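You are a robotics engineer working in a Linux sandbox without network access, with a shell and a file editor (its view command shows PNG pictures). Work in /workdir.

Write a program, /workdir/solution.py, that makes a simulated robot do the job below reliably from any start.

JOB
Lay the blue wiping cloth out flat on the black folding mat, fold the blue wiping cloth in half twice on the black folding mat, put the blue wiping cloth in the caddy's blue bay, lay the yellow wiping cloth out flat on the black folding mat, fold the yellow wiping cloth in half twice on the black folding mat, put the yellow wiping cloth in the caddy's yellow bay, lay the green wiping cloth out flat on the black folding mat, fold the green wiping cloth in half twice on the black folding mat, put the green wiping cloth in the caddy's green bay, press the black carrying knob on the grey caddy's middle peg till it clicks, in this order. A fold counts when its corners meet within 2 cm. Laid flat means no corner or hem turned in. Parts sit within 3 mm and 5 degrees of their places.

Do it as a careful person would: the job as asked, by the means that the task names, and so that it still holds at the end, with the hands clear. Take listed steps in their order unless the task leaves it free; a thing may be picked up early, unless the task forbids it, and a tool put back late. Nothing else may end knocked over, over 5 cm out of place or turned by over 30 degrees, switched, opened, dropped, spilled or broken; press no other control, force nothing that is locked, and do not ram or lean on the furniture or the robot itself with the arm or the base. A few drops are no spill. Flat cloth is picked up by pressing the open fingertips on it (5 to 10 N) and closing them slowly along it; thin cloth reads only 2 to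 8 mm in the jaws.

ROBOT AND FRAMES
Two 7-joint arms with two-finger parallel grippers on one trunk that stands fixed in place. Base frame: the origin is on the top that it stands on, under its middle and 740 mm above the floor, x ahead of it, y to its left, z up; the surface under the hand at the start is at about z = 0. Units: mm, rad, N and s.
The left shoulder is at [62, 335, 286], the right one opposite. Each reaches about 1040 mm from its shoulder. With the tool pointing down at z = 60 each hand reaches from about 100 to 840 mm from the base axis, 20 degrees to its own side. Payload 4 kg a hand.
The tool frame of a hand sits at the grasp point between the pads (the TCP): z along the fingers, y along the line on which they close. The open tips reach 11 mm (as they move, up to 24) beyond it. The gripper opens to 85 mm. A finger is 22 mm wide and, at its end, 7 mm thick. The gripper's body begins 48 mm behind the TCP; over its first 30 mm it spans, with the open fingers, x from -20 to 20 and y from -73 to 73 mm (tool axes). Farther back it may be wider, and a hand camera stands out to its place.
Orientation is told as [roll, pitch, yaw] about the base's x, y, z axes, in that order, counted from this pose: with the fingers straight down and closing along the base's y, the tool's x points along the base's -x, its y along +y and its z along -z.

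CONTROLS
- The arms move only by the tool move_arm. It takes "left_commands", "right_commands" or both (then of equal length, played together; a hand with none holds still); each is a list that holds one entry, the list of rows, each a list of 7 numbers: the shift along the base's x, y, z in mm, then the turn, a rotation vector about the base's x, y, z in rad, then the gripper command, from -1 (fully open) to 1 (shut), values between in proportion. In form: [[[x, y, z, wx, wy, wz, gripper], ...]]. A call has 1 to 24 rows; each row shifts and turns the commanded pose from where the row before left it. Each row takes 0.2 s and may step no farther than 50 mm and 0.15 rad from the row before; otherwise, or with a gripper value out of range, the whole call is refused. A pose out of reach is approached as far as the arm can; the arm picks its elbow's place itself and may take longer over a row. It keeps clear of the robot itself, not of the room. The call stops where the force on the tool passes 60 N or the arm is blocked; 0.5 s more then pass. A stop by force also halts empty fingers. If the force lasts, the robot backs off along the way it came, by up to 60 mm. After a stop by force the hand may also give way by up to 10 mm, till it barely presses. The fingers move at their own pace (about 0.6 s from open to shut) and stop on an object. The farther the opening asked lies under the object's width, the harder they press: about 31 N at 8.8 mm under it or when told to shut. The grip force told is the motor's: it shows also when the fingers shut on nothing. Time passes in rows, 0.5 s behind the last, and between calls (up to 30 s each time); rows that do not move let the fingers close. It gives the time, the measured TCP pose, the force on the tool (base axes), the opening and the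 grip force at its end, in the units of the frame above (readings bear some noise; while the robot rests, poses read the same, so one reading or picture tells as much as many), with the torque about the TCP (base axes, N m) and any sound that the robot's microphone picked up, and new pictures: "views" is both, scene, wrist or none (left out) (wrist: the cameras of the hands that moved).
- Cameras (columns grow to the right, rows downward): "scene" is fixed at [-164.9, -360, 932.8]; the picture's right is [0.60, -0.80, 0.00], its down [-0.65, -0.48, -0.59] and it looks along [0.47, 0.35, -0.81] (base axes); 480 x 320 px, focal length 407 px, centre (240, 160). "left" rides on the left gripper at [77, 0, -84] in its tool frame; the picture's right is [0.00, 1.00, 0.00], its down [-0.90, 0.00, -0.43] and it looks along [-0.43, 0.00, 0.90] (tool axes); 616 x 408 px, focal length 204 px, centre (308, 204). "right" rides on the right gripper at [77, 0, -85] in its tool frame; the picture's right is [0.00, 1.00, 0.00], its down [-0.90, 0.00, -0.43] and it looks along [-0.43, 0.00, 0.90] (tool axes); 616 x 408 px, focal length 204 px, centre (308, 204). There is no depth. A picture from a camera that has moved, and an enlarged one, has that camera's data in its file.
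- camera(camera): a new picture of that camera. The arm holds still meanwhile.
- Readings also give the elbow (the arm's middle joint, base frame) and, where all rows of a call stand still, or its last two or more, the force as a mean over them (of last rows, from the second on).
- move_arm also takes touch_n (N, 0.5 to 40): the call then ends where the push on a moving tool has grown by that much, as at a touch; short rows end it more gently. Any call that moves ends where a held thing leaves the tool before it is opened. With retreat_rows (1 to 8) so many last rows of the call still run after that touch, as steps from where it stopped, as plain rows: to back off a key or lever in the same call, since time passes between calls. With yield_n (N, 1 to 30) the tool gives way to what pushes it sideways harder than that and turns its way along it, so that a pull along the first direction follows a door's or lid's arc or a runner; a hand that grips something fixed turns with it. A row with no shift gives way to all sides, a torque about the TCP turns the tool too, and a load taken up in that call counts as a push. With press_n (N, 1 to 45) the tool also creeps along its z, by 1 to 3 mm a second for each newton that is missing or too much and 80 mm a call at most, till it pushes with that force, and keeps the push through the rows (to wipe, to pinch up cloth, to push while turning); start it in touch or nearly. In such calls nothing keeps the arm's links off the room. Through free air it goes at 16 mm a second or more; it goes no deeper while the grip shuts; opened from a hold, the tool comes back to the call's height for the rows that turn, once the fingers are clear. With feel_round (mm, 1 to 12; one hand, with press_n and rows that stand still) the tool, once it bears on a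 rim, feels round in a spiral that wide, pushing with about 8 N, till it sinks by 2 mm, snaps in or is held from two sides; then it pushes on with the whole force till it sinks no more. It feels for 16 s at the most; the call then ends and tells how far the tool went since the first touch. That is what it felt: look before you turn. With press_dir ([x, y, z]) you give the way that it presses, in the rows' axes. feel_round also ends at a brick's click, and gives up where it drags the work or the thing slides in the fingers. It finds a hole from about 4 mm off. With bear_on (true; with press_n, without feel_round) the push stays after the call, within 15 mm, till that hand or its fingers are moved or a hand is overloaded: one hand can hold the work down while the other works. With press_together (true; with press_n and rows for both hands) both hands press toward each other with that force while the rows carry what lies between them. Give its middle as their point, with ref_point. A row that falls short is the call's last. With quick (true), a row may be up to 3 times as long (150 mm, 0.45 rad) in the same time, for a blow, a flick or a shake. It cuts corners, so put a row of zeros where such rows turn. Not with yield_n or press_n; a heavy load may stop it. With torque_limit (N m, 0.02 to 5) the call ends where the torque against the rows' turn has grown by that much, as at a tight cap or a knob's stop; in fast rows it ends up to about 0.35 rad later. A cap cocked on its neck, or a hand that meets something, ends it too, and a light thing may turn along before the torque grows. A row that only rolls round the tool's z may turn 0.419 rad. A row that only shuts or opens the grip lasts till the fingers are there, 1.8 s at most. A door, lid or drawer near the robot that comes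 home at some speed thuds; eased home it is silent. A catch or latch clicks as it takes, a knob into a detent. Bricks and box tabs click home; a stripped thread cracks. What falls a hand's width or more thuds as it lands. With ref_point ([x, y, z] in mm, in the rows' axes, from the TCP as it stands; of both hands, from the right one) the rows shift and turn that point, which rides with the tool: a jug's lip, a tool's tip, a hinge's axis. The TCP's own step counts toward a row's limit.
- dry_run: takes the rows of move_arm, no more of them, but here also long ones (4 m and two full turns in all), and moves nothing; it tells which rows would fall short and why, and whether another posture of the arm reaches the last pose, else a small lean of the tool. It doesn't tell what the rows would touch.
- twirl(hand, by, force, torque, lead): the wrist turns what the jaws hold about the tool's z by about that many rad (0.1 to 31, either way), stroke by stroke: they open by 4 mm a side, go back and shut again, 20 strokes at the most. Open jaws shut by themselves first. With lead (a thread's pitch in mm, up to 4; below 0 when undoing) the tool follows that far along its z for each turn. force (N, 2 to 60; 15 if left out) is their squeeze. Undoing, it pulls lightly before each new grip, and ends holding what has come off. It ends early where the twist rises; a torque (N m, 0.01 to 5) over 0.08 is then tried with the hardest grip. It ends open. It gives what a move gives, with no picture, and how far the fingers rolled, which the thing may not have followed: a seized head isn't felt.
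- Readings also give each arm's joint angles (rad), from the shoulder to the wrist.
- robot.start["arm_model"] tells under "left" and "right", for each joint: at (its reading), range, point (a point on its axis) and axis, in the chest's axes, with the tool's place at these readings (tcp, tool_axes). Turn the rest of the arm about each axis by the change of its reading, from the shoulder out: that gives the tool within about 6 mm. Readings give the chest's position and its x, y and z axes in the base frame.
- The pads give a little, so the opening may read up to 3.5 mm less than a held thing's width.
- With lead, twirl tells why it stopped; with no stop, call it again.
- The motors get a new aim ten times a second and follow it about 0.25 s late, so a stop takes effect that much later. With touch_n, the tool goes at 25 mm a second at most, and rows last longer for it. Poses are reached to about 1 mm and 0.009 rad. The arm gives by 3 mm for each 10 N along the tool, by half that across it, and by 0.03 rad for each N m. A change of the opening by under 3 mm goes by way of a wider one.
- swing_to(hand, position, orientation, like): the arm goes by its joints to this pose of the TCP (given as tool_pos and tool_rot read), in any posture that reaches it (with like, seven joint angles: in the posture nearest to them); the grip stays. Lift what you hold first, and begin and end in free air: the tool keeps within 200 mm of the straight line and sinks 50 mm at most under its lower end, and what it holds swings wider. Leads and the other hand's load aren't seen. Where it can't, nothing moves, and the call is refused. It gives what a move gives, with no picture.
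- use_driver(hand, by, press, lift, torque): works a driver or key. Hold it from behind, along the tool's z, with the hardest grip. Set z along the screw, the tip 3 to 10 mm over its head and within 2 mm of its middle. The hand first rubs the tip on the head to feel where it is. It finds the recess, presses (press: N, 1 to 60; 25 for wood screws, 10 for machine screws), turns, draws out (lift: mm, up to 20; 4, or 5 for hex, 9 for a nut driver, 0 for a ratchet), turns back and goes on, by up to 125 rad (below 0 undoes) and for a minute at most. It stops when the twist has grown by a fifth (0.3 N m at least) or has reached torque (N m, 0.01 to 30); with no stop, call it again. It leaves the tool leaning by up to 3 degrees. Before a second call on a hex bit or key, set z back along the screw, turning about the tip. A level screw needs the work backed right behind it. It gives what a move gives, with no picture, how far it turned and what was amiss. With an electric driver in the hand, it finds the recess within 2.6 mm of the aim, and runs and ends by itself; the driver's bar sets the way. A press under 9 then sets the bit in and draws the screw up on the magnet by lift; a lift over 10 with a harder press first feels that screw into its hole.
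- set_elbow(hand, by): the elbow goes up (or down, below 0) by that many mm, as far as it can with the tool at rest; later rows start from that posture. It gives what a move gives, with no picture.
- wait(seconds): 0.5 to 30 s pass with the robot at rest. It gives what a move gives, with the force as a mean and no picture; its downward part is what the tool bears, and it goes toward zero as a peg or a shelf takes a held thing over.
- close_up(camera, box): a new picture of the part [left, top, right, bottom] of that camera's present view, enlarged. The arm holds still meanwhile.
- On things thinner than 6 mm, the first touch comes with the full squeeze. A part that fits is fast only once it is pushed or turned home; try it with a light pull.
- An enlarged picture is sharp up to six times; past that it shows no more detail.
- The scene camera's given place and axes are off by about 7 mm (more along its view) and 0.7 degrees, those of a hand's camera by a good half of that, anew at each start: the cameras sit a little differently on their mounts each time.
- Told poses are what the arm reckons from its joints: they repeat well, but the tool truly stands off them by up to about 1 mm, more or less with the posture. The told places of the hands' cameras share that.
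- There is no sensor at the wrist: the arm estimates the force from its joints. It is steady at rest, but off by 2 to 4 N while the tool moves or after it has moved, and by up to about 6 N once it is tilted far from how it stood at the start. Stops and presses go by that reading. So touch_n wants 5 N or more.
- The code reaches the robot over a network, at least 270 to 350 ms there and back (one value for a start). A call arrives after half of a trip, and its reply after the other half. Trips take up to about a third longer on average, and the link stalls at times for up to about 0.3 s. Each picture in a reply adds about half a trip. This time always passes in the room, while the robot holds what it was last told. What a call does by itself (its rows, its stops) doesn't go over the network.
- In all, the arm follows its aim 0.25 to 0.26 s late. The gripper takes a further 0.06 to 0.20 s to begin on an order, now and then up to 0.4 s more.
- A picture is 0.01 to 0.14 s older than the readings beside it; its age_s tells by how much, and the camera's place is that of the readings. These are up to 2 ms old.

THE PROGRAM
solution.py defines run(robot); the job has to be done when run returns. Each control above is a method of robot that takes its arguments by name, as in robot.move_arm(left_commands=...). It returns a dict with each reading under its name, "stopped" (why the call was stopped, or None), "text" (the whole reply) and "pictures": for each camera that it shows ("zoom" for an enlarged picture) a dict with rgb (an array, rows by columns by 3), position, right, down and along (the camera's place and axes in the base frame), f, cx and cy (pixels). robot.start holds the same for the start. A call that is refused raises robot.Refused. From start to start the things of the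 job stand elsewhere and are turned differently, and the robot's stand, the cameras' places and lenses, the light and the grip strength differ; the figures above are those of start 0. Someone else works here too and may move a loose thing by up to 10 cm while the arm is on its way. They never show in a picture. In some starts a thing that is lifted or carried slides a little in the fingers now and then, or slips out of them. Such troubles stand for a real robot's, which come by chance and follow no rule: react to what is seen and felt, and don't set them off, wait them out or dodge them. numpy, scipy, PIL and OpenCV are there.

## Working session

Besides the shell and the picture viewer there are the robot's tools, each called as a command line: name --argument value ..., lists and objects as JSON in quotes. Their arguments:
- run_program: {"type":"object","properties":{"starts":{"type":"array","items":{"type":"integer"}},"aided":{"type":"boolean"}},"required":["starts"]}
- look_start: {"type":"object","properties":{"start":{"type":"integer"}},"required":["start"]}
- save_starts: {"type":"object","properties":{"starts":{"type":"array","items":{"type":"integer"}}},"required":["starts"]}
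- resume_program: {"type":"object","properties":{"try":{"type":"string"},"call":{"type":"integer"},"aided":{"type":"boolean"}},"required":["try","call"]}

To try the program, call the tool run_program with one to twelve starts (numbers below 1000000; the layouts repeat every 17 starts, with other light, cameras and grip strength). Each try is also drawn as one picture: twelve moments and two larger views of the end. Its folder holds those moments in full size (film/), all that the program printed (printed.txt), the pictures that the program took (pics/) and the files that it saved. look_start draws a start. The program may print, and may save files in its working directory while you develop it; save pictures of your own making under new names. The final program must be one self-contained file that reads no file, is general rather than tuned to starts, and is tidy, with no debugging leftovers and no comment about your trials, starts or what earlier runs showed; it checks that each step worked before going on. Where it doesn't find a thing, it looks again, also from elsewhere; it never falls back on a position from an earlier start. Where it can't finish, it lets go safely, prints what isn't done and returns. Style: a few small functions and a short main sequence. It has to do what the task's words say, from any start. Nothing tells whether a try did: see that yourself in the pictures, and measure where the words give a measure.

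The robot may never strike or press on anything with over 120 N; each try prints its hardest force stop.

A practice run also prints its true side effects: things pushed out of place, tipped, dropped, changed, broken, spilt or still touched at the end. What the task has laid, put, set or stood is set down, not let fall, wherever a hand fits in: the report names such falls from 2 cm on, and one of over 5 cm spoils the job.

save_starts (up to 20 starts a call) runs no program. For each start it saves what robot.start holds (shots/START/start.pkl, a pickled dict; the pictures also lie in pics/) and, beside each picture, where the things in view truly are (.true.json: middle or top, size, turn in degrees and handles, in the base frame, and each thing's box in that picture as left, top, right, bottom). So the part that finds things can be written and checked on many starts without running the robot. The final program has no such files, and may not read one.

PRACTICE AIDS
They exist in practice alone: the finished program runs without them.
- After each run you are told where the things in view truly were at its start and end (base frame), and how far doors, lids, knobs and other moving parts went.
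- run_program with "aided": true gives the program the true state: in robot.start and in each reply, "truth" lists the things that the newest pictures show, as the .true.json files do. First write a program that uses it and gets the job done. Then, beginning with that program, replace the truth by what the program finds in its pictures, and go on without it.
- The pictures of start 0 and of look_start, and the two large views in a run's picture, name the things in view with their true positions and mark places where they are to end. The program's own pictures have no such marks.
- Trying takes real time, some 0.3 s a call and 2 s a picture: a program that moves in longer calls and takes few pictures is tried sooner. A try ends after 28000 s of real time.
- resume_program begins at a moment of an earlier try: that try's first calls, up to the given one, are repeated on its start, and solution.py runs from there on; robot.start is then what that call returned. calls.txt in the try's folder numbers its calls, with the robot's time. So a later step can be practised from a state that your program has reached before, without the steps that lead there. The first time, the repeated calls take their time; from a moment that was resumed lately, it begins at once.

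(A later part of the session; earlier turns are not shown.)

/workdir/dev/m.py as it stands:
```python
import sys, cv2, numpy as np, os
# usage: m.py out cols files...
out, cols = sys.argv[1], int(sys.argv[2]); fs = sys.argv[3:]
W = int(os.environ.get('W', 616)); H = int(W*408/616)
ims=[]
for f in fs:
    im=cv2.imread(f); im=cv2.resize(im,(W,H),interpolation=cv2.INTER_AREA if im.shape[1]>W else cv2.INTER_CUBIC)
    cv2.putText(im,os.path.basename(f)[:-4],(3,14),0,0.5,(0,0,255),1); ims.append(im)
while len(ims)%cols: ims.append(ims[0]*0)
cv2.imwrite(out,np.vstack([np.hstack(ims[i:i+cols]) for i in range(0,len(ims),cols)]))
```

run_program --starts '[0,1,2,3]' --aided true

```text
start 0: the program ran to its end; ended at 36 s after 18 calls; force stops 0; side effects: none; picture: runs/003_start0/film.png
truly, at the start (base frame, mm): blue wiping cloth middle [311.0, -80.0, 17.0], its own corners [[380.0, 11.0, 3.0], [357.0, -106.0, 3.0], [292.0, -200.0, 23.0], [257.0, -50.0, 3.0]], 40% lying open; black folding mat top [360.0, -95.0, 2.0], turned -90.0 degrees; caddy's blue bay top [278.0, 166.0, 4.0], turned -90.0 degrees; yellow wiping cloth middle [267.0, -376.0, 16.0], its own corners [[228.0, -382.0, 1.0], [260.0, -469.0, 2.0], [338.0, -311.0, 1.0], [189.0, -277.0, 3.0]], 41% lying open; caddy's yellow bay top [278.0, 331.0, 4.0], turned -90.0 degrees; green wiping cloth middle [505.0, -386.0, 14.0], its own corners [[393.0, -314.0, 1.0], [535.0, -343.0, 1.0], [596.0, -387.0, 1.0], [523.0, -507.0, 7.0]], 40% lying open; caddy's green bay top [443.0, 166.0, 4.0], turned -90.0 degrees; black carrying knob middle [510.0, 359.0, 29.0], turned -4.0 degrees; hand paste tin middle [670.0, -260.0, 30.0], turned -90.0 degrees; hairnet box middle [670.0, -460.0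, 35.0], turned -87.0 degrees; glove box middle [670.0, 140.0, 30.0], turned -93.0 degrees; grey caddy middle [360.0, 248.0, 27.0], turned -90.0 degrees; swab box middle [670.0, -70.0, 23.0], turned -91.0 degrees
truly, at the end (base frame, mm): blue wiping cloth middle [305.0, -104.0, 14.0], its own corners [[319.0, -141.0, 6.0], [340.0, 3.0, 3.0], [148.0, -88.0, 6.0], [340.0, -65.0, 29.0]], 46% lying open; black folding mat top [360.0, -95.0, 2.0], turned -90.0 degrees; caddy's blue bay top [278.0, 166.0, 4.0], turned -90.0 degrees; yellow wiping cloth middle [267.0, -376.0, 16.0], its own corners [[228.0, -382.0, 1.0], [260.0, -469.0, 2.0], [338.0, -311.0, 1.0], [189.0, -277.0, 3.0]], 41% lying open; caddy's yellow bay top [278.0, 331.0, 4.0], turned -90.0 degrees; green wiping cloth middle [505.0, -386.0, 14.0], its own corners [[393.0, -314.0, 1.0], [535.0, -343.0, 1.0], [596.0, -387.0, 1.0], [523.0, -507.0, 7.0]], 40% lying open; caddy's green bay top [443.0, 166.0, 4.0], turned -90.0 degrees; black carrying knob middle [510.0, 359.0, 29.0], turned -4.0 degrees; grey caddy middle [360.0, 248.0, 27.0], turned -90.0 degrees; swab box middle [670.0, -70.0, 23.0], turned -91.0 degrees; hand paste tin middle [670.0, -260.0, 30.0], turned -90.0 degrees; glove box middle [670.0, 140.0, 30.0], turned -93.0 degrees
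   truth [[380.0, 11.0, 3.0], [357.0, -106.0, 3.0], [292.0, -200.0, 23.0], [257.0, -50.0, 3.0]] 0.4 48.0 [311.0, -80.0, 17.0]
[   2.8] t=2.9 move left p=[350.2, 299.2, 299.8] r=[0.0, 0.0, 0.0] F=[-0.9, 0.5, 0.4] o=85.3 ff=0.1 stop=None
[   2.8] t=2.9 move right p=[294.6, -182.8, 150.0] r=[0.003, 0.0, -0.156] F=[-0.4, -2.1, 0.2] o=45.4 ff=0.0 stop=None
[   4.5] t=4.3 move right p=[294.9, -181.9, 36.3] r=[-0.007, 0.002, -0.157] F=[1.1, -1.6, 2.0] o=45.4 ff=0.0 stop=None
[  23.8] t=14.0 move right p=[295.4, -181.1, 27.2] r=[0.0, 0.0, -0.157] F=[-0.5, 1.0, 9.0] o=1.4 ff=31.0 stop=None
   truth [[380.0, 11.0, 3.0], [357.0, -106.0, 3.0], [299.0, -182.0, 18.0], [257.0, -50.0, 3.0]] 0.4 47.0 [311.0, -82.0, 16.0]
[  30.1] t=16.0 move right p=[294.5, -183.1, 117.4] r=[-0.003, 0.002, -0.159] F=[1.4, -0.7, 0.0] o=1.4 ff=30.7 stop=None
   truth [[381.0, 8.0, 3.0], [358.0, -107.0, 3.0], [299.0, -184.0, 108.0], [257.0, -65.0, 3.0]] 0.38 109.0 [310.0, -95.0, 26.0]
[  45.9] t=21.4 move left p=[350.5, 291.8, 303.7] r=[0.026, -0.017, 0.019] F=[-1.0, 1.1, 0.2] o=85.3 ff=0.0 stop=stopped in row 1 (left hand): the arm was blocked (upper arm on something outside); the commanded pose is now the measured one
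[  45.9] t=21.4 move right p=[294.5, -183.1, 117.2] r=[-0.003, 0.002, -0.159] F=[1.5, -0.6, 0.0] o=1.4 ff=30.8 stop=stopped in row 1 (left hand): the arm was blocked (upper arm on something outside); the commanded pose is now the measured one
   truth [[381.0, 8.0, 3.0], [358.0, -107.0, 3.0], [299.0, -184.0, 108.0], [257.0, -65.0, 3.0]] 0.38 109.0 [310.0, -95.0, 25.0]
[  61.1] t=25.2 move right p=[419.7, -95.4, 330.1] r=[-0.004, -0.002, -0.002] F=[-0.6, -1.5, -0.2] o=1.4 ff=31.1 stop=None
[  67.6] t=27.1 move right p=[359.7, -93.9, 180.4] r=[0.0, 0.002, -0.002] F=[0.3, -1.7, 2.7] o=1.4 ff=30.9 stop=None
[  79.0] t=29.7 move right p=[200.7, -95.7, 40.2] r=[0.002, -0.004, 0.005] F=[0.4, -0.1, 0.5] o=1.4 ff=30.9 stop=None
[  81.9] t=31.5 move right p=[200.9, -95.6, 40.0] r=[0.002, -0.002, 0.005] F=[0.7, 0.0, 0.1] o=40.3 ff=0.0 stop=None
[  83.3] t=33.0 move right p=[199.8, -94.6, 139.0] r=[0.001, -0.003, -0.004] F=[-0.1, -1.5, 0.3] o=40.3 ff=0.1 stop=None
[  85.0] t=35.0 move right p=[400.0, -95.7, 260.8] r=[0.005, 0.309, 0.005] F=[0.8, 0.2, 1.5] o=85.3 ff=0.0 stop=None
   truth [[319.0, -141.0, 6.0], [340.0, 3.0, 3.0], [148.0, -88.0, 6.0], [340.0, -65.0, 29.0]] 0.46 45.0 [305.0, -104.0, 14.0]
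85.72280168533325

start 1: the program ran to its end; ended at 31 s after 18 calls; force stops 0; side effects: none; picture: runs/003_start1/film.png
truly, at the start (base frame, mm): blue wiping cloth middle [320.0, -89.0, 16.0], its own corners [[371.0, 7.0, 3.0], [373.0, -112.0, 3.0], [341.0, -197.0, 3.0], [272.0, -44.0, 3.0]], 39% lying open; black folding mat top [360.0, -95.0, 2.0], turned -90.0 degrees; caddy's blue bay top [278.0, 165.0, 4.0], turned -90.0 degrees; yellow wiping cloth middle [267.0, -334.0, 15.0], its own corners [[207.0, -348.0, 19.0], [225.0, -423.0, 1.0], [404.0, -295.0, 3.0], [227.0, -215.0, 5.0]], 47% lying open; caddy's yellow bay top [278.0, 330.0, 4.0], turned -90.0 degrees; green wiping cloth middle [524.0, -372.0, 15.0], its own corners [[413.0, -299.0, 1.0], [554.0, -318.0, 1.0], [620.0, -348.0, 1.0], [540.0, -496.0, 4.0]], 41% lying open; caddy's green bay top [443.0, 165.0, 4.0], turned -90.0 degrees; black carrying knob middle [480.0, 316.0, 29.0], turned -41.0 degrees; hand paste tin middle [670.0, -260.0, 30.0], turned -90.0 degrees; glove box middle [670.0, 140.0, 30.0], turned -93.0 degrees; grey caddy middle [360.0, 248.0, 27.0], turned -90.0 degrees; swab box middle [670.0, -70.0, 23.0], turned -91.0 degrees; hairnet box middle [670.0, -460.0, 35.0], turned -87.0 degrees
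truly, at the end (base frame, mm): blue wiping cloth middle [283.0, -85.0, 11.0], its own corners [[351.0, -39.0, 3.0], [370.0, -155.0, 26.0], [185.0, -89.0, 8.0], [317.0, -150.0, 4.0]], 42% lying open; black folding mat top [360.0, -95.0, 2.0], turned -90.0 degrees; caddy's blue bay top [278.0, 165.0, 4.0], turned -90.0 degrees; yellow wiping cloth middle [267.0, -334.0, 15.0], its own corners [[207.0, -348.0, 19.0], [225.0, -423.0, 1.0], [404.0, -295.0, 3.0], [227.0, -215.0, 5.0]], 47% lying open; caddy's yellow bay top [278.0, 330.0, 4.0], turned -90.0 degrees; green wiping cloth middle [524.0, -372.0, 15.0], its own corners [[413.0, -299.0, 1.0], [554.0, -318.0, 1.0], [620.0, -348.0, 1.0], [540.0, -496.0, 4.0]], 41% lying open; caddy's green bay top [443.0, 165.0, 4.0], turned -90.0 degrees; black carrying knob middle [480.0, 316.0, 29.0], turned -41.0 degrees; grey caddy middle [360.0, 248.0, 27.0], turned -90.0 degrees; swab box middle [670.0, -70.0, 23.0], turned -91.0 degrees; hand paste tin middle [670.0, -260.0, 30.0], turned -90.0 degrees; glove box middle [670.0, 140.0, 30.0], turned -93.0 degrees
   truth [[371.0, 7.0, 3.0], [373.0, -112.0, 3.0], [341.0, -197.0, 3.0], [272.0, -44.0, 3.0]] 0.39 54.0 [320.0, -89.0, 16.0]
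[   2.2] t=3.0 move left p=[350.4, 299.7, 299.7] r=[0.002, 0.0, -0.002] F=[0.9, -0.1, -0.7] o=85.2 ff=0.1 stop=None
[   2.2] t=3.0 move right p=[337.4, -179.6, 149.9] r=[-0.002, 0.002, 0.19] F=[0.8, -0.7, -1.5] o=45.2 ff=0.0 stop=None
[   3.4] t=4.4 move right p=[337.0, -179.0, 35.6] r=[0.002, 0.0, 0.197] F=[0.3, 0.8, -0.3] o=45.2 ff=0.0 stop=None
[  14.2] t=9.8 move right p=[338.0, -178.4, 27.3] r=[0.005, -0.005, 0.194] F=[-0.5, 1.4, 5.3] o=1.5 ff=42.4 stop=None
   truth [[371.0, 7.0, 3.0], [374.0, -112.0, 3.0], [339.0, -178.0, 3.0], [271.0, -47.0, 3.0]] 0.39 52.0 [322.0, -94.0, 16.0]
[  19.0] t=11.8 move right p=[337.1, -179.7, 117.9] r=[0.003, -0.005, 0.194] F=[-0.1, 0.1, -1.1] o=1.5 ff=42.8 stop=None
   truth [[381.0, 3.0, 3.0], [375.0, -112.0, 3.0], [339.0, -179.0, 93.0], [273.0, -83.0, 3.0]] 0.36 107.0 [326.0, -110.0, 26.0]
[  28.3] t=16.2 move left p=[349.9, 302.2, 306.5] r=[0.005, -0.017, 0.003] F=[0.5, 0.3, 0.2] o=85.2 ff=0.1 stop=stopped in row 1 (left hand): the arm was blocked (upper arm on something outside); the commanded pose is now the measured one
[  28.3] t=16.2 move right p=[337.0, -179.6, 117.6] r=[0.003, -0.003, 0.194] F=[-0.2, 0.7, -0.1] o=1.5 ff=42.5 stop=stopped in row 1 (left hand): the arm was blocked (upper arm on something outside); the commanded pose is now the measured one
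   truth [[381.0, 3.0, 3.0], [375.0, -112.0, 3.0], [339.0, -179.0, 93.0], [273.0, -83.0, 3.0]] 0.36 107.0 [326.0, -110.0, 26.0]
[  40.2] t=19.9 move right p=[419.9, -95.1, 329.6] r=[0.0, 0.0, 0.002] F=[0.0, -0.4, -0.6] o=1.5 ff=42.6 stop=None
[  46.6] t=21.9 move right p=[360.2, -94.9, 180.5] r=[0.002, -0.002, -0.003] F=[-0.3, 0.2, 0.1] o=1.5 ff=42.9 stop=None
[  57.7] t=24.7 move right p=[199.8, -95.0, 39.9] r=[-0.002, 0.0, 0.003] F=[0.0, 0.8, 0.5] o=1.5 ff=42.2 stop=None
[  62.9] t=26.6 move right p=[200.1, -94.9, 39.9] r=[-0.004, 0.0, 0.002] F=[-0.5, 0.0, 0.0] o=39.6 ff=0.0 stop=None
[  66.6] t=28.0 move right p=[200.6, -95.1, 140.0] r=[0.005, 0.0, -0.005] F=[-0.4, 0.0, -0.2] o=39.6 ff=0.0 stop=None
[  69.1] t=30.1 move right p=[399.8, -95.2, 259.7] r=[0.002, 0.302, 0.005] F=[-0.4, 1.1, -1.5] o=84.8 ff=0.1 stop=None
   truth [[351.0, -39.0, 3.0], [370.0, -155.0, 26.0], [185.0, -89.0, 8.0], [317.0, -150.0, 4.0]] 0.42 28.0 [283.0, -85.0, 11.0]
70.2931387424469

start 2: the program ran to its end; ended at 35 s after 18 calls; force stops 0; side effects: none; picture: runs/003_start2/film.png
truly, at the start (base frame, mm): blue wiping cloth middle [280.0, -46.0, 16.0], its own corners [[321.0, 49.0, 3.0], [348.0, -71.0, 3.0], [271.0, -175.0, 3.0], [228.0, -1.0, 3.0]], 44% lying open; black folding mat top [310.0, -95.0, 2.0], turned -90.0 degrees; caddy's blue bay top [228.0, 165.0, 4.0], turned -90.0 degrees; yellow wiping cloth middle [206.0, -341.0, 14.0], its own corners [[164.0, -367.0, 1.0], [208.0, -448.0, 1.0], [286.0, -234.0, 3.0], [117.0, -258.0, 1.0]], 42% lying open; caddy's yellow bay top [228.0, 330.0, 4.0], turned -90.0 degrees; green wiping cloth middle [438.0, -369.0, 21.0], its own corners [[358.0, -324.0, 1.0], [479.0, -340.0, 1.0], [525.0, -390.0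, 1.0], [451.0, -471.0, 9.0]], 28% lying open; caddy's green bay top [393.0, 165.0, 4.0], turned -90.0 degrees; black carrying knob middle [403.0, 284.0, 29.0], turned 61.0 degrees; hairnet box middle [620.0, -460.0, 35.0], turned -87.0 degrees; hand paste tin middle [620.0, -260.0, 30.0], turned -90.0 degrees; glove box middle [620.0, 140.0, 30.0], turned -93.0 degrees; swab box middle [620.0, -70.0, 23.0], turned -91.0 degrees; grey caddy middle [310.0, 248.0, 27.0], turned -90.0 degrees
truly, at the end (base frame, mm): blue wiping cloth middle [301.0, -78.0, 13.0], its own corners [[389.0, -37.0, 3.0], [362.0, -141.0, 23.0], [184.0, -100.0, 15.0], [239.0, -125.0, 3.0]], 40% lying open; black folding mat top [310.0, -95.0, 2.0], turned -90.0 degrees; caddy's blue bay top [228.0, 165.0, 4.0], turned -90.0 degrees; yellow wiping cloth middle [206.0, -341.0, 14.0], its own corners [[164.0, -367.0, 1.0], [208.0, -448.0, 1.0], [286.0, -234.0, 3.0], [117.0, -258.0, 1.0]], 42% lying open; caddy's yellow bay top [228.0, 330.0, 4.0], turned -90.0 degrees; green wiping cloth middle [438.0, -369.0, 21.0], its own corners [[358.0, -324.0, 1.0], [479.0, -340.0, 1.0], [525.0, -390.0, 1.0], [451.0, -471.0, 9.0]], 28% lying open; caddy's green bay top [393.0, 165.0, 4.0], turned -90.0 degrees; black carrying knob middle [403.0, 284.0, 29.0], turned 61.0 degrees; grey caddy middle [310.0, 248.0, 27.0], turned -90.0 degrees; swab box middle [620.0, -70.0, 23.0], turned -91.0 degrees; hand paste tin middle [620.0, -260.0, 30.0], turned -90.0 degrees; glove box middle [620.0, 140.0, 30.0], turned -93.0 degrees
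   truth [[321.0, 49.0, 3.0], [348.0, -71.0, 3.0], [271.0, -175.0, 3.0], [228.0, -1.0, 3.0]] 0.44 54.0 [280.0, -46.0, 16.0]
[   2.3] t=2.5 move left p=[349.6, 301.0, 300.4] r=[-0.004, -0.004, 0.0] F=[0.9, -0.9, 0.7] o=85.1 ff=0.0 stop=None
[   2.3] t=2.5 move right p=[271.4, -156.8, 150.1] r=[-0.002, -0.004, -0.068] F=[1.2, 1.4, -0.7] o=45.3 ff=0.0 stop=None
[   3.5] t=4.1 move right p=[272.2, -157.0, 36.4] r=[0.0, 0.004, -0.068] F=[1.8, -0.4, 0.3] o=45.3 ff=0.0 stop=None
[  21.1] t=13.3 move right p=[273.9, -156.6, 27.3] r=[0.005, 0.005, -0.075] F=[-0.1, 2.6, 6.7] o=2.1 ff=5.5 stop=None
   truth [[321.0, 49.0, 3.0], [348.0, -71.0, 3.0], [271.0, -156.0, 3.0], [227.0, -3.0, 3.0]] 0.44 52.0 [281.0, -51.0, 16.0]
[  26.7] t=15.3 move right p=[271.7, -158.3, 116.3] r=[0.007, 0.003, -0.073] F=[1.8, 1.6, -2.8] o=2.1 ff=5.2 stop=None
   truth [[325.0, 47.0, 3.0], [359.0, -74.0, 3.0], [269.0, -158.0, 92.0], [215.0, -31.0, 3.0]] 0.43 103.0 [283.0, -67.0, 27.0]
[  38.3] t=20.0 move left p=[349.7, 303.3, 306.5] r=[0.009, -0.021, 0.007] F=[-0.1, -1.1, 0.0] o=85.1 ff=0.0 stop=stopped in row 1 (left hand): the arm was blocked; the commanded pose is now the measured one
[  38.3] t=20.0 move right p=[271.6, -158.1, 116.2] r=[0.0, 0.0, -0.073] F=[1.6, 1.0, -2.0] o=2.1 ff=5.4 stop=stopped in row 1 (left hand): the arm was blocked; the commanded pose is now the measured one
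   truth [[325.0, 47.0, 3.0], [359.0, -74.0, 3.0], [269.0, -158.0, 92.0], [215.0, -31.0, 3.0]] 0.43 103.0 [283.0, -67.0, 27.0]
[  50.6] t=23.8 move right p=[420.0, -95.2, 330.5] r=[-0.005, 0.004, -0.002] F=[0.0, 0.6, -2.5] o=2.1 ff=5.6 stop=None
[  56.0] t=25.7 move right p=[359.6, -95.4, 179.1] r=[0.002, -0.003, 0.0] F=[0.1, -0.4, 0.8] o=2.1 ff=5.5 stop=None
[  69.2] t=29.0 move right p=[200.2, -95.1, 40.6] r=[0.002, -0.005, 0.0] F=[3.1, 1.5, 0.7] o=2.1 ff=5.3 stop=None
[  74.0] t=30.9 move right p=[200.5, -94.8, 40.8] r=[0.002, -0.003, 0.0] F=[3.1, 1.0, 0.4] o=40.0 ff=0.0 stop=None
[  76.0] t=32.4 move right p=[199.7, -94.5, 137.4] r=[0.0, 0.0, 0.0] F=[0.4, 1.7, -1.8] o=40.0 ff=0.1 stop=None
[  78.0] t=34.6 move right p=[400.2, -95.8, 259.3] r=[0.0, 0.3, 0.005] F=[-0.6, 1.1, -0.9] o=85.1 ff=0.1 stop=None
   truth [[389.0, -37.0, 3.0], [362.0, -141.0, 23.0], [184.0, -100.0, 15.0], [239.0, -125.0, 3.0]] 0.4 45.0 [301.0, -78.0, 13.0]
78.73910880088806

start 3: the program ran to its end; ended at 29 s after 18 calls; force stops 0; side effects: none; picture: runs/003_start3/film.png
truly, at the start (base frame, mm): blue wiping cloth middle [322.0, -119.0, 16.0], its own corners [[384.0, -26.0, 3.0], [365.0, -140.0, 3.0], [355.0, -238.0, 11.0], [269.0, -97.0, 3.0]], 41% lying open; black folding mat top [360.0, -95.0, 2.0], turned -90.0 degrees; caddy's blue bay top [278.0, 165.0, 4.0], turned -90.0 degrees; yellow wiping cloth middle [280.0, -384.0, 17.0], its own corners [[225.0, -385.0, 19.0], [236.0, -473.0, 1.0], [383.0, -318.0, 1.0], [223.0, -278.0, 1.0]], 41% lying open; caddy's yellow bay top [278.0, 330.0, 4.0], turned -90.0 degrees; green wiping cloth middle [486.0, -381.0, 21.0], its own corners [[454.0, -296.0, 1.0], [549.0, -347.0, 1.0], [562.0, -432.0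, 1.0], [461.0, -483.0, 9.0]], 29% lying open; caddy's green bay top [443.0, 165.0, 4.0], turned -90.0 degrees; black carrying knob middle [442.0, 233.0, 29.0], turned 84.0 degrees; glove box middle [670.0, 140.0, 30.0], turned -93.0 degrees; swab box middle [670.0, -70.0, 23.0], turned -91.0 degrees; hand paste tin middle [670.0, -260.0, 30.0], turned -90.0 degrees; hairnet box middle [670.0, -460.0, 35.0], turned -87.0 degrees; grey caddy middle [360.0, 248.0, 27.0], turned -90.0 degrees
truly, at the end (base frame, mm): blue wiping cloth middle [297.0, -67.0, 16.0], its own corners [[364.0, -4.0, 3.0], [375.0, -128.0, 3.0], [154.0, -110.0, 16.0], [317.0, -122.0, 3.0]], 37% lying open; black folding mat top [360.0, -95.0, 2.0], turned -90.0 degrees; caddy's blue bay top [278.0, 165.0, 4.0], turned -90.0 degrees; yellow wiping cloth middle [280.0, -384.0, 17.0], its own corners [[225.0, -385.0, 19.0], [236.0, -473.0, 1.0], [383.0, -318.0, 1.0], [223.0, -278.0, 1.0]], 41% lying open; caddy's yellow bay top [278.0, 330.0, 4.0], turned -90.0 degrees; green wiping cloth middle [486.0, -381.0, 21.0], its own corners [[454.0, -296.0, 1.0], [549.0, -347.0, 1.0], [562.0, -432.0, 1.0], [461.0, -483.0, 9.0]], 29% lying open; caddy's green bay top [443.0, 165.0, 4.0], turned -90.0 degrees; black carrying knob middle [442.0, 233.0, 29.0], turned 84.0 degrees; grey caddy middle [360.0, 248.0, 27.0], turned -90.0 degrees; swab box middle [670.0, -70.0, 23.0], turned -91.0 degrees; hand paste tin middle [670.0, -260.0, 30.0], turned -90.0 degrees; glove box middle [670.0, 140.0, 30.0], turned -93.0 degrees
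   truth [[384.0, -26.0, 3.0], [365.0, -140.0, 3.0], [355.0, -238.0, 11.0], [269.0, -97.0, 3.0]] 0.41 52.0 [322.0, -119.0, 16.0]
[   2.8] t=2.7 move left p=[349.7, 299.6, 299.3] r=[0.0, -0.004, 0.0] F=[2.7, -1.6, 0.6] o=85.3 ff=0.1 stop=None
[   2.8] t=2.7 move right p=[350.8, -221.0, 150.0] r=[-0.005, 0.002, 0.271] F=[-0.9, -1.5, -0.5] o=45.2 ff=0.0 stop=None
[   3.8] t=4.2 move right p=[349.5, -220.8, 36.1] r=[0.005, 0.0, 0.269] F=[-0.1, -0.2, -1.6] o=45.2 ff=0.1 stop=None
[  12.6] t=8.1 move right p=[350.2, -219.9, 27.3] r=[0.005, -0.003, 0.272] F=[0.1, -0.4, 7.4] o=1.5 ff=32.3 stop=None
   truth [[384.0, -26.0, 3.0], [365.0, -140.0, 3.0], [352.0, -219.0, 14.0], [271.0, -98.0, 3.0]] 0.4 48.0 [324.0, -123.0, 15.0]
[  18.1] t=10.1 move right p=[349.2, -221.3, 117.9] r=[0.004, 0.0, 0.272] F=[-0.6, -1.4, -1.7] o=1.5 ff=31.9 stop=None
   truth [[384.0, -26.0, 3.0], [382.0, -148.0, 3.0], [351.0, -221.0, 104.0], [276.0, -120.0, 3.0]] 0.37 106.0 [331.0, -136.0, 27.0]
[  27.9] t=14.6 move left p=[349.8, 302.5, 306.8] r=[0.007, -0.023, 0.011] F=[2.4, 0.0, 0.1] o=85.3 ff=0.1 stop=stopped in row 1 (left hand): the arm was blocked (upper arm on something outside); the commanded pose is now the measured one
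[  27.9] t=14.6 move right p=[349.2, -221.2, 117.5] r=[0.004, 0.0, 0.272] F=[-0.8, -0.7, -1.4] o=1.5 ff=31.7 stop=stopped in row 1 (left hand): the arm was blocked (upper arm on something outside); the commanded pose is now the measured one
   truth [[384.0, -26.0, 3.0], [382.0, -148.0, 3.0], [351.0, -221.0, 104.0], [276.0, -120.0, 3.0]] 0.37 106.0 [331.0, -136.0, 27.0]
[  41.5] t=18.5 move right p=[419.6, -95.3, 331.0] r=[-0.002, -0.002, 0.002] F=[-2.0, -0.8, -2.3] o=1.5 ff=31.5 stop=None
[  49.4] t=20.4 move right p=[359.3, -94.6, 179.5] r=[0.003, 0.002, -0.003] F=[-0.1, -0.1, -1.6] o=1.5 ff=31.8 stop=None
[  61.4] t=23.1 move right p=[200.8, -95.8, 40.2] r=[0.0, 0.0, 0.004] F=[-2.4, -0.9, -0.9] o=1.5 ff=32.1 stop=None
[  65.4] t=24.9 move right p=[201.2, -95.5, 40.4] r=[0.0, 0.0, 0.004] F=[-1.6, -0.9, -1.2] o=40.5 ff=0.2 stop=None
[  67.0] t=26.4 move right p=[200.2, -94.3, 139.5] r=[0.002, 0.002, -0.006] F=[0.6, -0.9, -1.6] o=40.5 ff=0.1 stop=None
[  69.7] t=28.5 move right p=[399.3, -94.9, 260.5] r=[-0.002, 0.304, 0.002] F=[-0.4, -1.3, -1.9] o=84.8 ff=0.0 stop=None
   truth [[364.0, -4.0, 3.0], [375.0, -128.0, 3.0], [154.0, -110.0, 16.0], [317.0, -122.0, 3.0]] 0.37 45.0 [297.0, -67.0, 16.0]
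70.76879501342773
```

```bash
cd /workdir; ls runs; for d in runs/00[3-6]*; do cut -c1-200 $d/printed.txt; done
```

```text
002_start0
003_start0
003_start1
003_start2
003_start3
   truth [[380.0, 11.0, 3.0], [357.0, -106.0, 3.0], [292.0, -200.0, 23.0], [257.0, -50.0, 3.0]] 0.4 48.0 [311.0, -80.0, 17.0]
[   2.8] t=2.9 move left p=[350.2, 299.2, 299.8] r=[0.0, 0.0, 0.0] F=[-0.9, 0.5, 0.4] o=85.3 ff=0.1 stop=None
[   2.8] t=2.9 move right p=[294.6, -182.8, 150.0] r=[0.003, 0.0, -0.156] F=[-0.4, -2.1, 0.2] o=45.4 ff=0.0 stop=None
[   4.5] t=4.3 move right p=[294.9, -181.9, 36.3] r=[-0.007, 0.002, -0.157] F=[1.1, -1.6, 2.0] o=45.4 ff=0.0 stop=None
[  23.8] t=14.0 move right p=[295.4, -181.1, 27.2] r=[0.0, 0.0, -0.157] F=[-0.5, 1.0, 9.0] o=1.4 ff=31.0 stop=None
   truth [[380.0, 11.0, 3.0], [357.0, -106.0, 3.0], [299.0, -182.0, 18.0], [257.0, -50.0, 3.0]] 0.4 47.0 [311.0, -82.0, 16.0]
[  30.1] t=16.0 move right p=[294.5, -183.1, 117.4] r=[-0.003, 0.002, -0.159] F=[1.4, -0.7, 0.0] o=1.4 ff=30.7 stop=None
   truth [[381.0, 8.0, 3.0], [358.0, -107.0, 3.0], [299.0, -184.0, 108.0], [257.0, -65.0, 3.0]] 0.38 109.0 [310.0, -95.0, 26.0]
[  45.9] t=21.4 move left p=[350.5, 291.8, 303.7] r=[0.026, -0.017, 0.019] F=[-1.0, 1.1, 0.2] o=85.3 ff=0.0 stop=stopped in row 1 (left hand): the arm was blocked (upper arm on something outside); the
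[  45.9] t=21.4 move right p=[294.5, -183.1, 117.2] r=[-0.003, 0.002, -0.159] F=[1.5, -0.6, 0.0] o=1.4 ff=30.8 stop=stopped in row 1 (left hand): the arm was blocked (upper arm on something outside); 
   truth [[381.0, 8.0, 3.0], [358.0, -107.0, 3.0], [299.0, -184.0, 108.0], [257.0, -65.0, 3.0]] 0.38 109.0 [310.0, -95.0, 25.0]
[  61.1] t=25.2 move right p=[419.7, -95.4, 330.1] r=[-0.004, -0.002, -0.002] F=[-0.6, -1.5, -0.2] o=1.4 ff=31.1 stop=None
[  67.6] t=27.1 move right p=[359.7, -93.9, 180.4] r=[0.0, 0.002, -0.002] F=[0.3, -1.7, 2.7] o=1.4 ff=30.9 stop=None
[  79.0] t=29.7 move right p=[200.7, -95.7, 40.2] r=[0.002, -0.004, 0.005] F=[0.4, -0.1, 0.5] o=1.4 ff=30.9 stop=None
[  81.9] t=31.5 move right p=[200.9, -95.6, 40.0] r=[0.002, -0.002, 0.005] F=[0.7, 0.0, 0.1] o=40.3 ff=0.0 stop=None
[  83.3] t=33.0 move right p=[199.8, -94.6, 139.0] r=[0.001, -0.003, -0.004] F=[-0.1, -1.5, 0.3] o=40.3 ff=0.1 stop=None
[  85.0] t=35.0 move right p=[400.0, -95.7, 260.8] r=[0.005, 0.309, 0.005] F=[0.8, 0.2, 1.5] o=85.3 ff=0.0 stop=None
   truth [[319.0, -141.0, 6.0], [340.0, 3.0, 3.0], [148.0, -88.0, 6.0], [340.0, -65.0, 29.0]] 0.46 45.0 [305.0, -104.0, 14.0]
85.72280168533325
   truth [[371.0, 7.0, 3.0], [373.0, -112.0, 3.0], [341.0, -197.0, 3.0], [272.0, -44.0, 3.0]] 0.39 54.0 [320.0, -89.0, 16.0]
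[   2.2] t=3.0 move left p=[350.4, 299.7, 299.7] r=[0.002, 0.0, -0.002] F=[0.9, -0.1, -0.7] o=85.2 ff=0.1 stop=None
[   2.2] t=3.0 move right p=[337.4, -179.6, 149.9] r=[-0.002, 0.002, 0.19] F=[0.8, -0.7, -1.5] o=45.2 ff=0.0 stop=None
[   3.4] t=4.4 move right p=[337.0, -179.0, 35.6] r=[0.002, 0.0, 0.197] F=[0.3, 0.8, -0.3] o=45.2 ff=0.0 stop=None
[  14.2] t=9.8 move right p=[338.0, -178.4, 27.3] r=[0.005, -0.005, 0.194] F=[-0.5, 1.4, 5.3] o=1.5 ff=42.4 stop=None
   truth [[371.0, 7.0, 3.0], [374.0, -112.0, 3.0], [339.0, -178.0, 3.0], [271.0, -47.0, 3.0]] 0.39 52.0 [322.0, -94.0, 16.0]
[  19.0] t=11.8 move right p=[337.1, -179.7, 117.9] r=[0.003, -0.005, 0.194] F=[-0.1, 0.1, -1.1] o=1.5 ff=42.8 stop=None
   truth [[381.0, 3.0, 3.0], [375.0, -112.0, 3.0], [339.0, -179.0, 93.0], [273.0, -83.0, 3.0]] 0.36 107.0 [326.0, -110.0, 26.0]
[  28.3] t=16.2 move left p=[349.9, 302.2, 306.5] r=[0.005, -0.017, 0.003] F=[0.5, 0.3, 0.2] o=85.2 ff=0.1 stop=stopped in row 1 (left hand): the arm was blocked (upper arm on something outside); the 
[  28.3] t=16.2 move right p=[337.0, -179.6, 117.6] r=[0.003, -0.003, 0.194] F=[-0.2, 0.7, -0.1] o=1.5 ff=42.5 stop=stopped in row 1 (left hand): the arm was blocked (upper arm on something outside); 
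   truth [[381.0, 3.0, 3.0], [375.0, -112.0, 3.0], [339.0, -179.0, 93.0], [273.0, -83.0, 3.0]] 0.36 107.0 [326.0, -110.0, 26.0]
[  40.2] t=19.9 move right p=[419.9, -95.1, 329.6] r=[0.0, 0.0, 0.002] F=[0.0, -0.4, -0.6] o=1.5 ff=42.6 stop=None
[  46.6] t=21.9 move right p=[360.2, -94.9, 180.5] r=[0.002, -0.002, -0.003] F=[-0.3, 0.2, 0.1] o=1.5 ff=42.9 stop=None
[  57.7] t=24.7 move right p=[199.8, -95.0, 39.9] r=[-0.002, 0.0, 0.003] F=[0.0, 0.8, 0.5] o=1.5 ff=42.2 stop=None
[  62.9] t=26.6 move right p=[200.1, -94.9, 39.9] r=[-0.004, 0.0, 0.002] F=[-0.5, 0.0, 0.0] o=39.6 ff=0.0 stop=None
[  66.6] t=28.0 move right p=[200.6, -95.1, 140.0] r=[0.005, 0.0, -0.005] F=[-0.4, 0.0, -0.2] o=39.6 ff=0.0 stop=None
[  69.1] t=30.1 move right p=[399.8, -95.2, 259.7] r=[0.002, 0.302, 0.005] F=[-0.4, 1.1, -1.5] o=84.8 ff=0.1 stop=None
   truth [[351.0, -39.0, 3.0], [370.0, -155.0, 26.0], [185.0, -89.0, 8.0], [317.0, -150.0, 4.0]] 0.42 28.0 [283.0, -85.0, 11.0]
70.2931387424469
   truth [[321.0, 49.0, 3.0], [348.0, -71.0, 3.0], [271.0, -175.0, 3.0], [228.0, -1.0, 3.0]] 0.44 54.0 [280.0, -46.0, 16.0]
[   2.3] t=2.5 move left p=[349.6, 301.0, 300.4] r=[-0.004, -0.004, 0.0] F=[0.9, -0.9, 0.7] o=85.1 ff=0.0 stop=None
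[   2.3] t=2.5 move right p=[271.4, -156.8, 150.1] r=[-0.002, -0.004, -0.068] F=[1.2, 1.4, -0.7] o=45.3 ff=0.0 stop=None
[   3.5] t=4.1 move right p=[272.2, -157.0, 36.4] r=[0.0, 0.004, -0.068] F=[1.8, -0.4, 0.3] o=45.3 ff=0.0 stop=None
[  21.1] t=13.3 move right p=[273.9, -156.6, 27.3] r=[0.005, 0.005, -0.075] F=[-0.1, 2.6, 6.7] o=2.1 ff=5.5 stop=None
   truth [[321.0, 49.0, 3.0], [348.0, -71.0, 3.0], [271.0, -156.0, 3.0], [227.0, -3.0, 3.0]] 0.44 52.0 [281.0, -51.0, 16.0]
[  26.7] t=15.3 move right p=[271.7, -158.3, 116.3] r=[0.007, 0.003, -0.073] F=[1.8, 1.6, -2.8] o=2.1 ff=5.2 stop=None
   truth [[325.0, 47.0, 3.0], [359.0, -74.0, 3.0], [269.0, -158.0, 92.0], [215.0, -31.0, 3.0]] 0.43 103.0 [283.0, -67.0, 27.0]
[  38.3] t=20.0 move left p=[349.7, 303.3, 306.5] r=[0.009, -0.021, 0.007] F=[-0.1, -1.1, 0.0] o=85.1 ff=0.0 stop=stopped in row 1 (left hand): the arm was blocked; the commanded pose is now the measu
[  38.3] t=20.0 move right p=[271.6, -158.1, 116.2] r=[0.0, 0.0, -0.073] F=[1.6, 1.0, -2.0] o=2.1 ff=5.4 stop=stopped in row 1 (left hand): the arm was blocked; the commanded pose is now the measured 
   truth [[325.0, 47.0, 3.0], [359.0, -74.0, 3.0], [269.0, -158.0, 92.0], [215.0, -31.0, 3.0]] 0.43 103.0 [283.0, -67.0, 27.0]
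[  50.6] t=23.8 move right p=[420.0, -95.2, 330.5] r=[-0.005, 0.004, -0.002] F=[0.0, 0.6, -2.5] o=2.1 ff=5.6 stop=None
[  56.0] t=25.7 move right p=[359.6, -95.4, 179.1] r=[0.002, -0.003, 0.0] F=[0.1, -0.4, 0.8] o=2.1 ff=5.5 stop=None
[  69.2] t=29.0 move right p=[200.2, -95.1, 40.6] r=[0.002, -0.005, 0.0] F=[3.1, 1.5, 0.7] o=2.1 ff=5.3 stop=None
[  74.0] t=30.9 move right p=[200.5, -94.8, 40.8] r=[0.002, -0.003, 0.0] F=[3.1, 1.0, 0.4] o=40.0 ff=0.0 stop=None
[  76.0] t=32.4 move right p=[199.7, -94.5, 137.4] r=[0.0, 0.0, 0.0] F=[0.4, 1.7, -1.8] o=40.0 ff=0.1 stop=None
[  78.0] t=34.6 move right p=[400.2, -95.8, 259.3] r=[0.0, 0.3, 0.005] F=[-0.6, 1.1, -0.9] o=85.1 ff=0.1 stop=None
   truth [[389.0, -37.0, 3.0], [362.0, -141.0, 23.0], [184.0, -100.0, 15.0], [239.0, -125.0, 3.0]] 0.4 45.0 [301.0, -78.0, 13.0]
78.73910880088806
   truth [[384.0, -26.0, 3.0], [365.0, -140.0, 3.0], [355.0, -238.0, 11.0], [269.0, -97.0, 3.0]] 0.41 52.0 [322.0, -119.0, 16.0]
[   2.8] t=2.7 move left p=[349.7, 299.6, 299.3] r=[0.0, -0.004, 0.0] F=[2.7, -1.6, 0.6] o=85.3 ff=0.1 stop=None
[   2.8] t=2.7 move right p=[350.8, -221.0, 150.0] r=[-0.005, 0.002, 0.271] F=[-0.9, -1.5, -0.5] o=45.2 ff=0.0 stop=None
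[   3.8] t=4.2 move right p=[349.5, -220.8, 36.1] r=[0.005, 0.0, 0.269] F=[-0.1, -0.2, -1.6] o=45.2 ff=0.1 stop=None
[  12.6] t=8.1 move right p=[350.2, -219.9, 27.3] r=[0.005, -0.003, 0.272] F=[0.1, -0.4, 7.4] o=1.5 ff=32.3 stop=None
   truth [[384.0, -26.0, 3.0], [365.0, -140.0, 3.0], [352.0, -219.0, 14.0], [271.0, -98.0, 3.0]] 0.4 48.0 [324.0, -123.0, 15.0]
[  18.1] t=10.1 move right p=[349.2, -221.3, 117.9] r=[0.004, 0.0, 0.272] F=[-0.6, -1.4, -1.7] o=1.5 ff=31.9 stop=None
   truth [[384.0, -26.0, 3.0], [382.0, -148.0, 3.0], [351.0, -221.0, 104.0], [276.0, -120.0, 3.0]] 0.37 106.0 [331.0, -136.0, 27.0]
[  27.9] t=14.6 move left p=[349.8, 302.5, 306.8] r=[0.007, -0.023, 0.011] F=[2.4, 0.0, 0.1] o=85.3 ff=0.1 stop=stopped in row 1 (left hand): the arm was blocked (upper arm on something outside); the 
[  27.9] t=14.6 move right p=[349.2, -221.2, 117.5] r=[0.004, 0.0, 0.272] F=[-0.8, -0.7, -1.4] o=1.5 ff=31.7 stop=stopped in row 1 (left hand): the arm was blocked (upper arm on something outside); th
   truth [[384.0, -26.0, 3.0], [382.0, -148.0, 3.0], [351.0, -221.0, 104.0], [276.0, -120.0, 3.0]] 0.37 106.0 [331.0, -136.0, 27.0]
[  41.5] t=18.5 move right p=[419.6, -95.3, 331.0] r=[-0.002, -0.002, 0.002] F=[-2.0, -0.8, -2.3] o=1.5 ff=31.5 stop=None
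[  49.4] t=20.4 move right p=[359.3, -94.6, 179.5] r=[0.003, 0.002, -0.003] F=[-0.1, -0.1, -1.6] o=1.5 ff=31.8 stop=None
[  61.4] t=23.1 move right p=[200.8, -95.8, 40.2] r=[0.0, 0.0, 0.004] F=[-2.4, -0.9, -0.9] o=1.5 ff=32.1 stop=None
[  65.4] t=24.9 move right p=[201.2, -95.5, 40.4] r=[0.0, 0.0, 0.004] F=[-1.6, -0.9, -1.2] o=40.5 ff=0.2 stop=None
[  67.0] t=26.4 move right p=[200.2, -94.3, 139.5] r=[0.002, 0.002, -0.006] F=[0.6, -0.9, -1.6] o=40.5 ff=0.1 stop=None
[  69.7] t=28.5 move right p=[399.3, -94.9, 260.5] r=[-0.002, 0.304, 0.002] F=[-0.4, -1.3, -1.9] o=84.8 ff=0.0 stop=None
   truth [[364.0, -4.0, 3.0], [375.0, -128.0, 3.0], [154.0, -110.0, 16.0], [317.0, -122.0, 3.0]] 0.37 45.0 [297.0, -67.0, 16.0]
70.76879501342773
```

```bash
cd /workdir && ls runs/003_start1/pics | grep png | tr '\n' ' '; P=runs/003_start1/pics; Q=runs/003_start2/pics; W=500 python3 dev/m.py v/a.png 3 $(ls $P/*right.png | sed -n 2,3p) $(ls $P/*left.png | tail -1) $(ls $Q/*right.png | sed -n 2,3p) runs/003_start*/pics/*zoom.png
```

```text
000_left.png 000_right.png 000_scene.png 005_right.png 007_right.png 010_right.png 011_scene.png 012_left.png 015_left.png 022_zoom.png 
```

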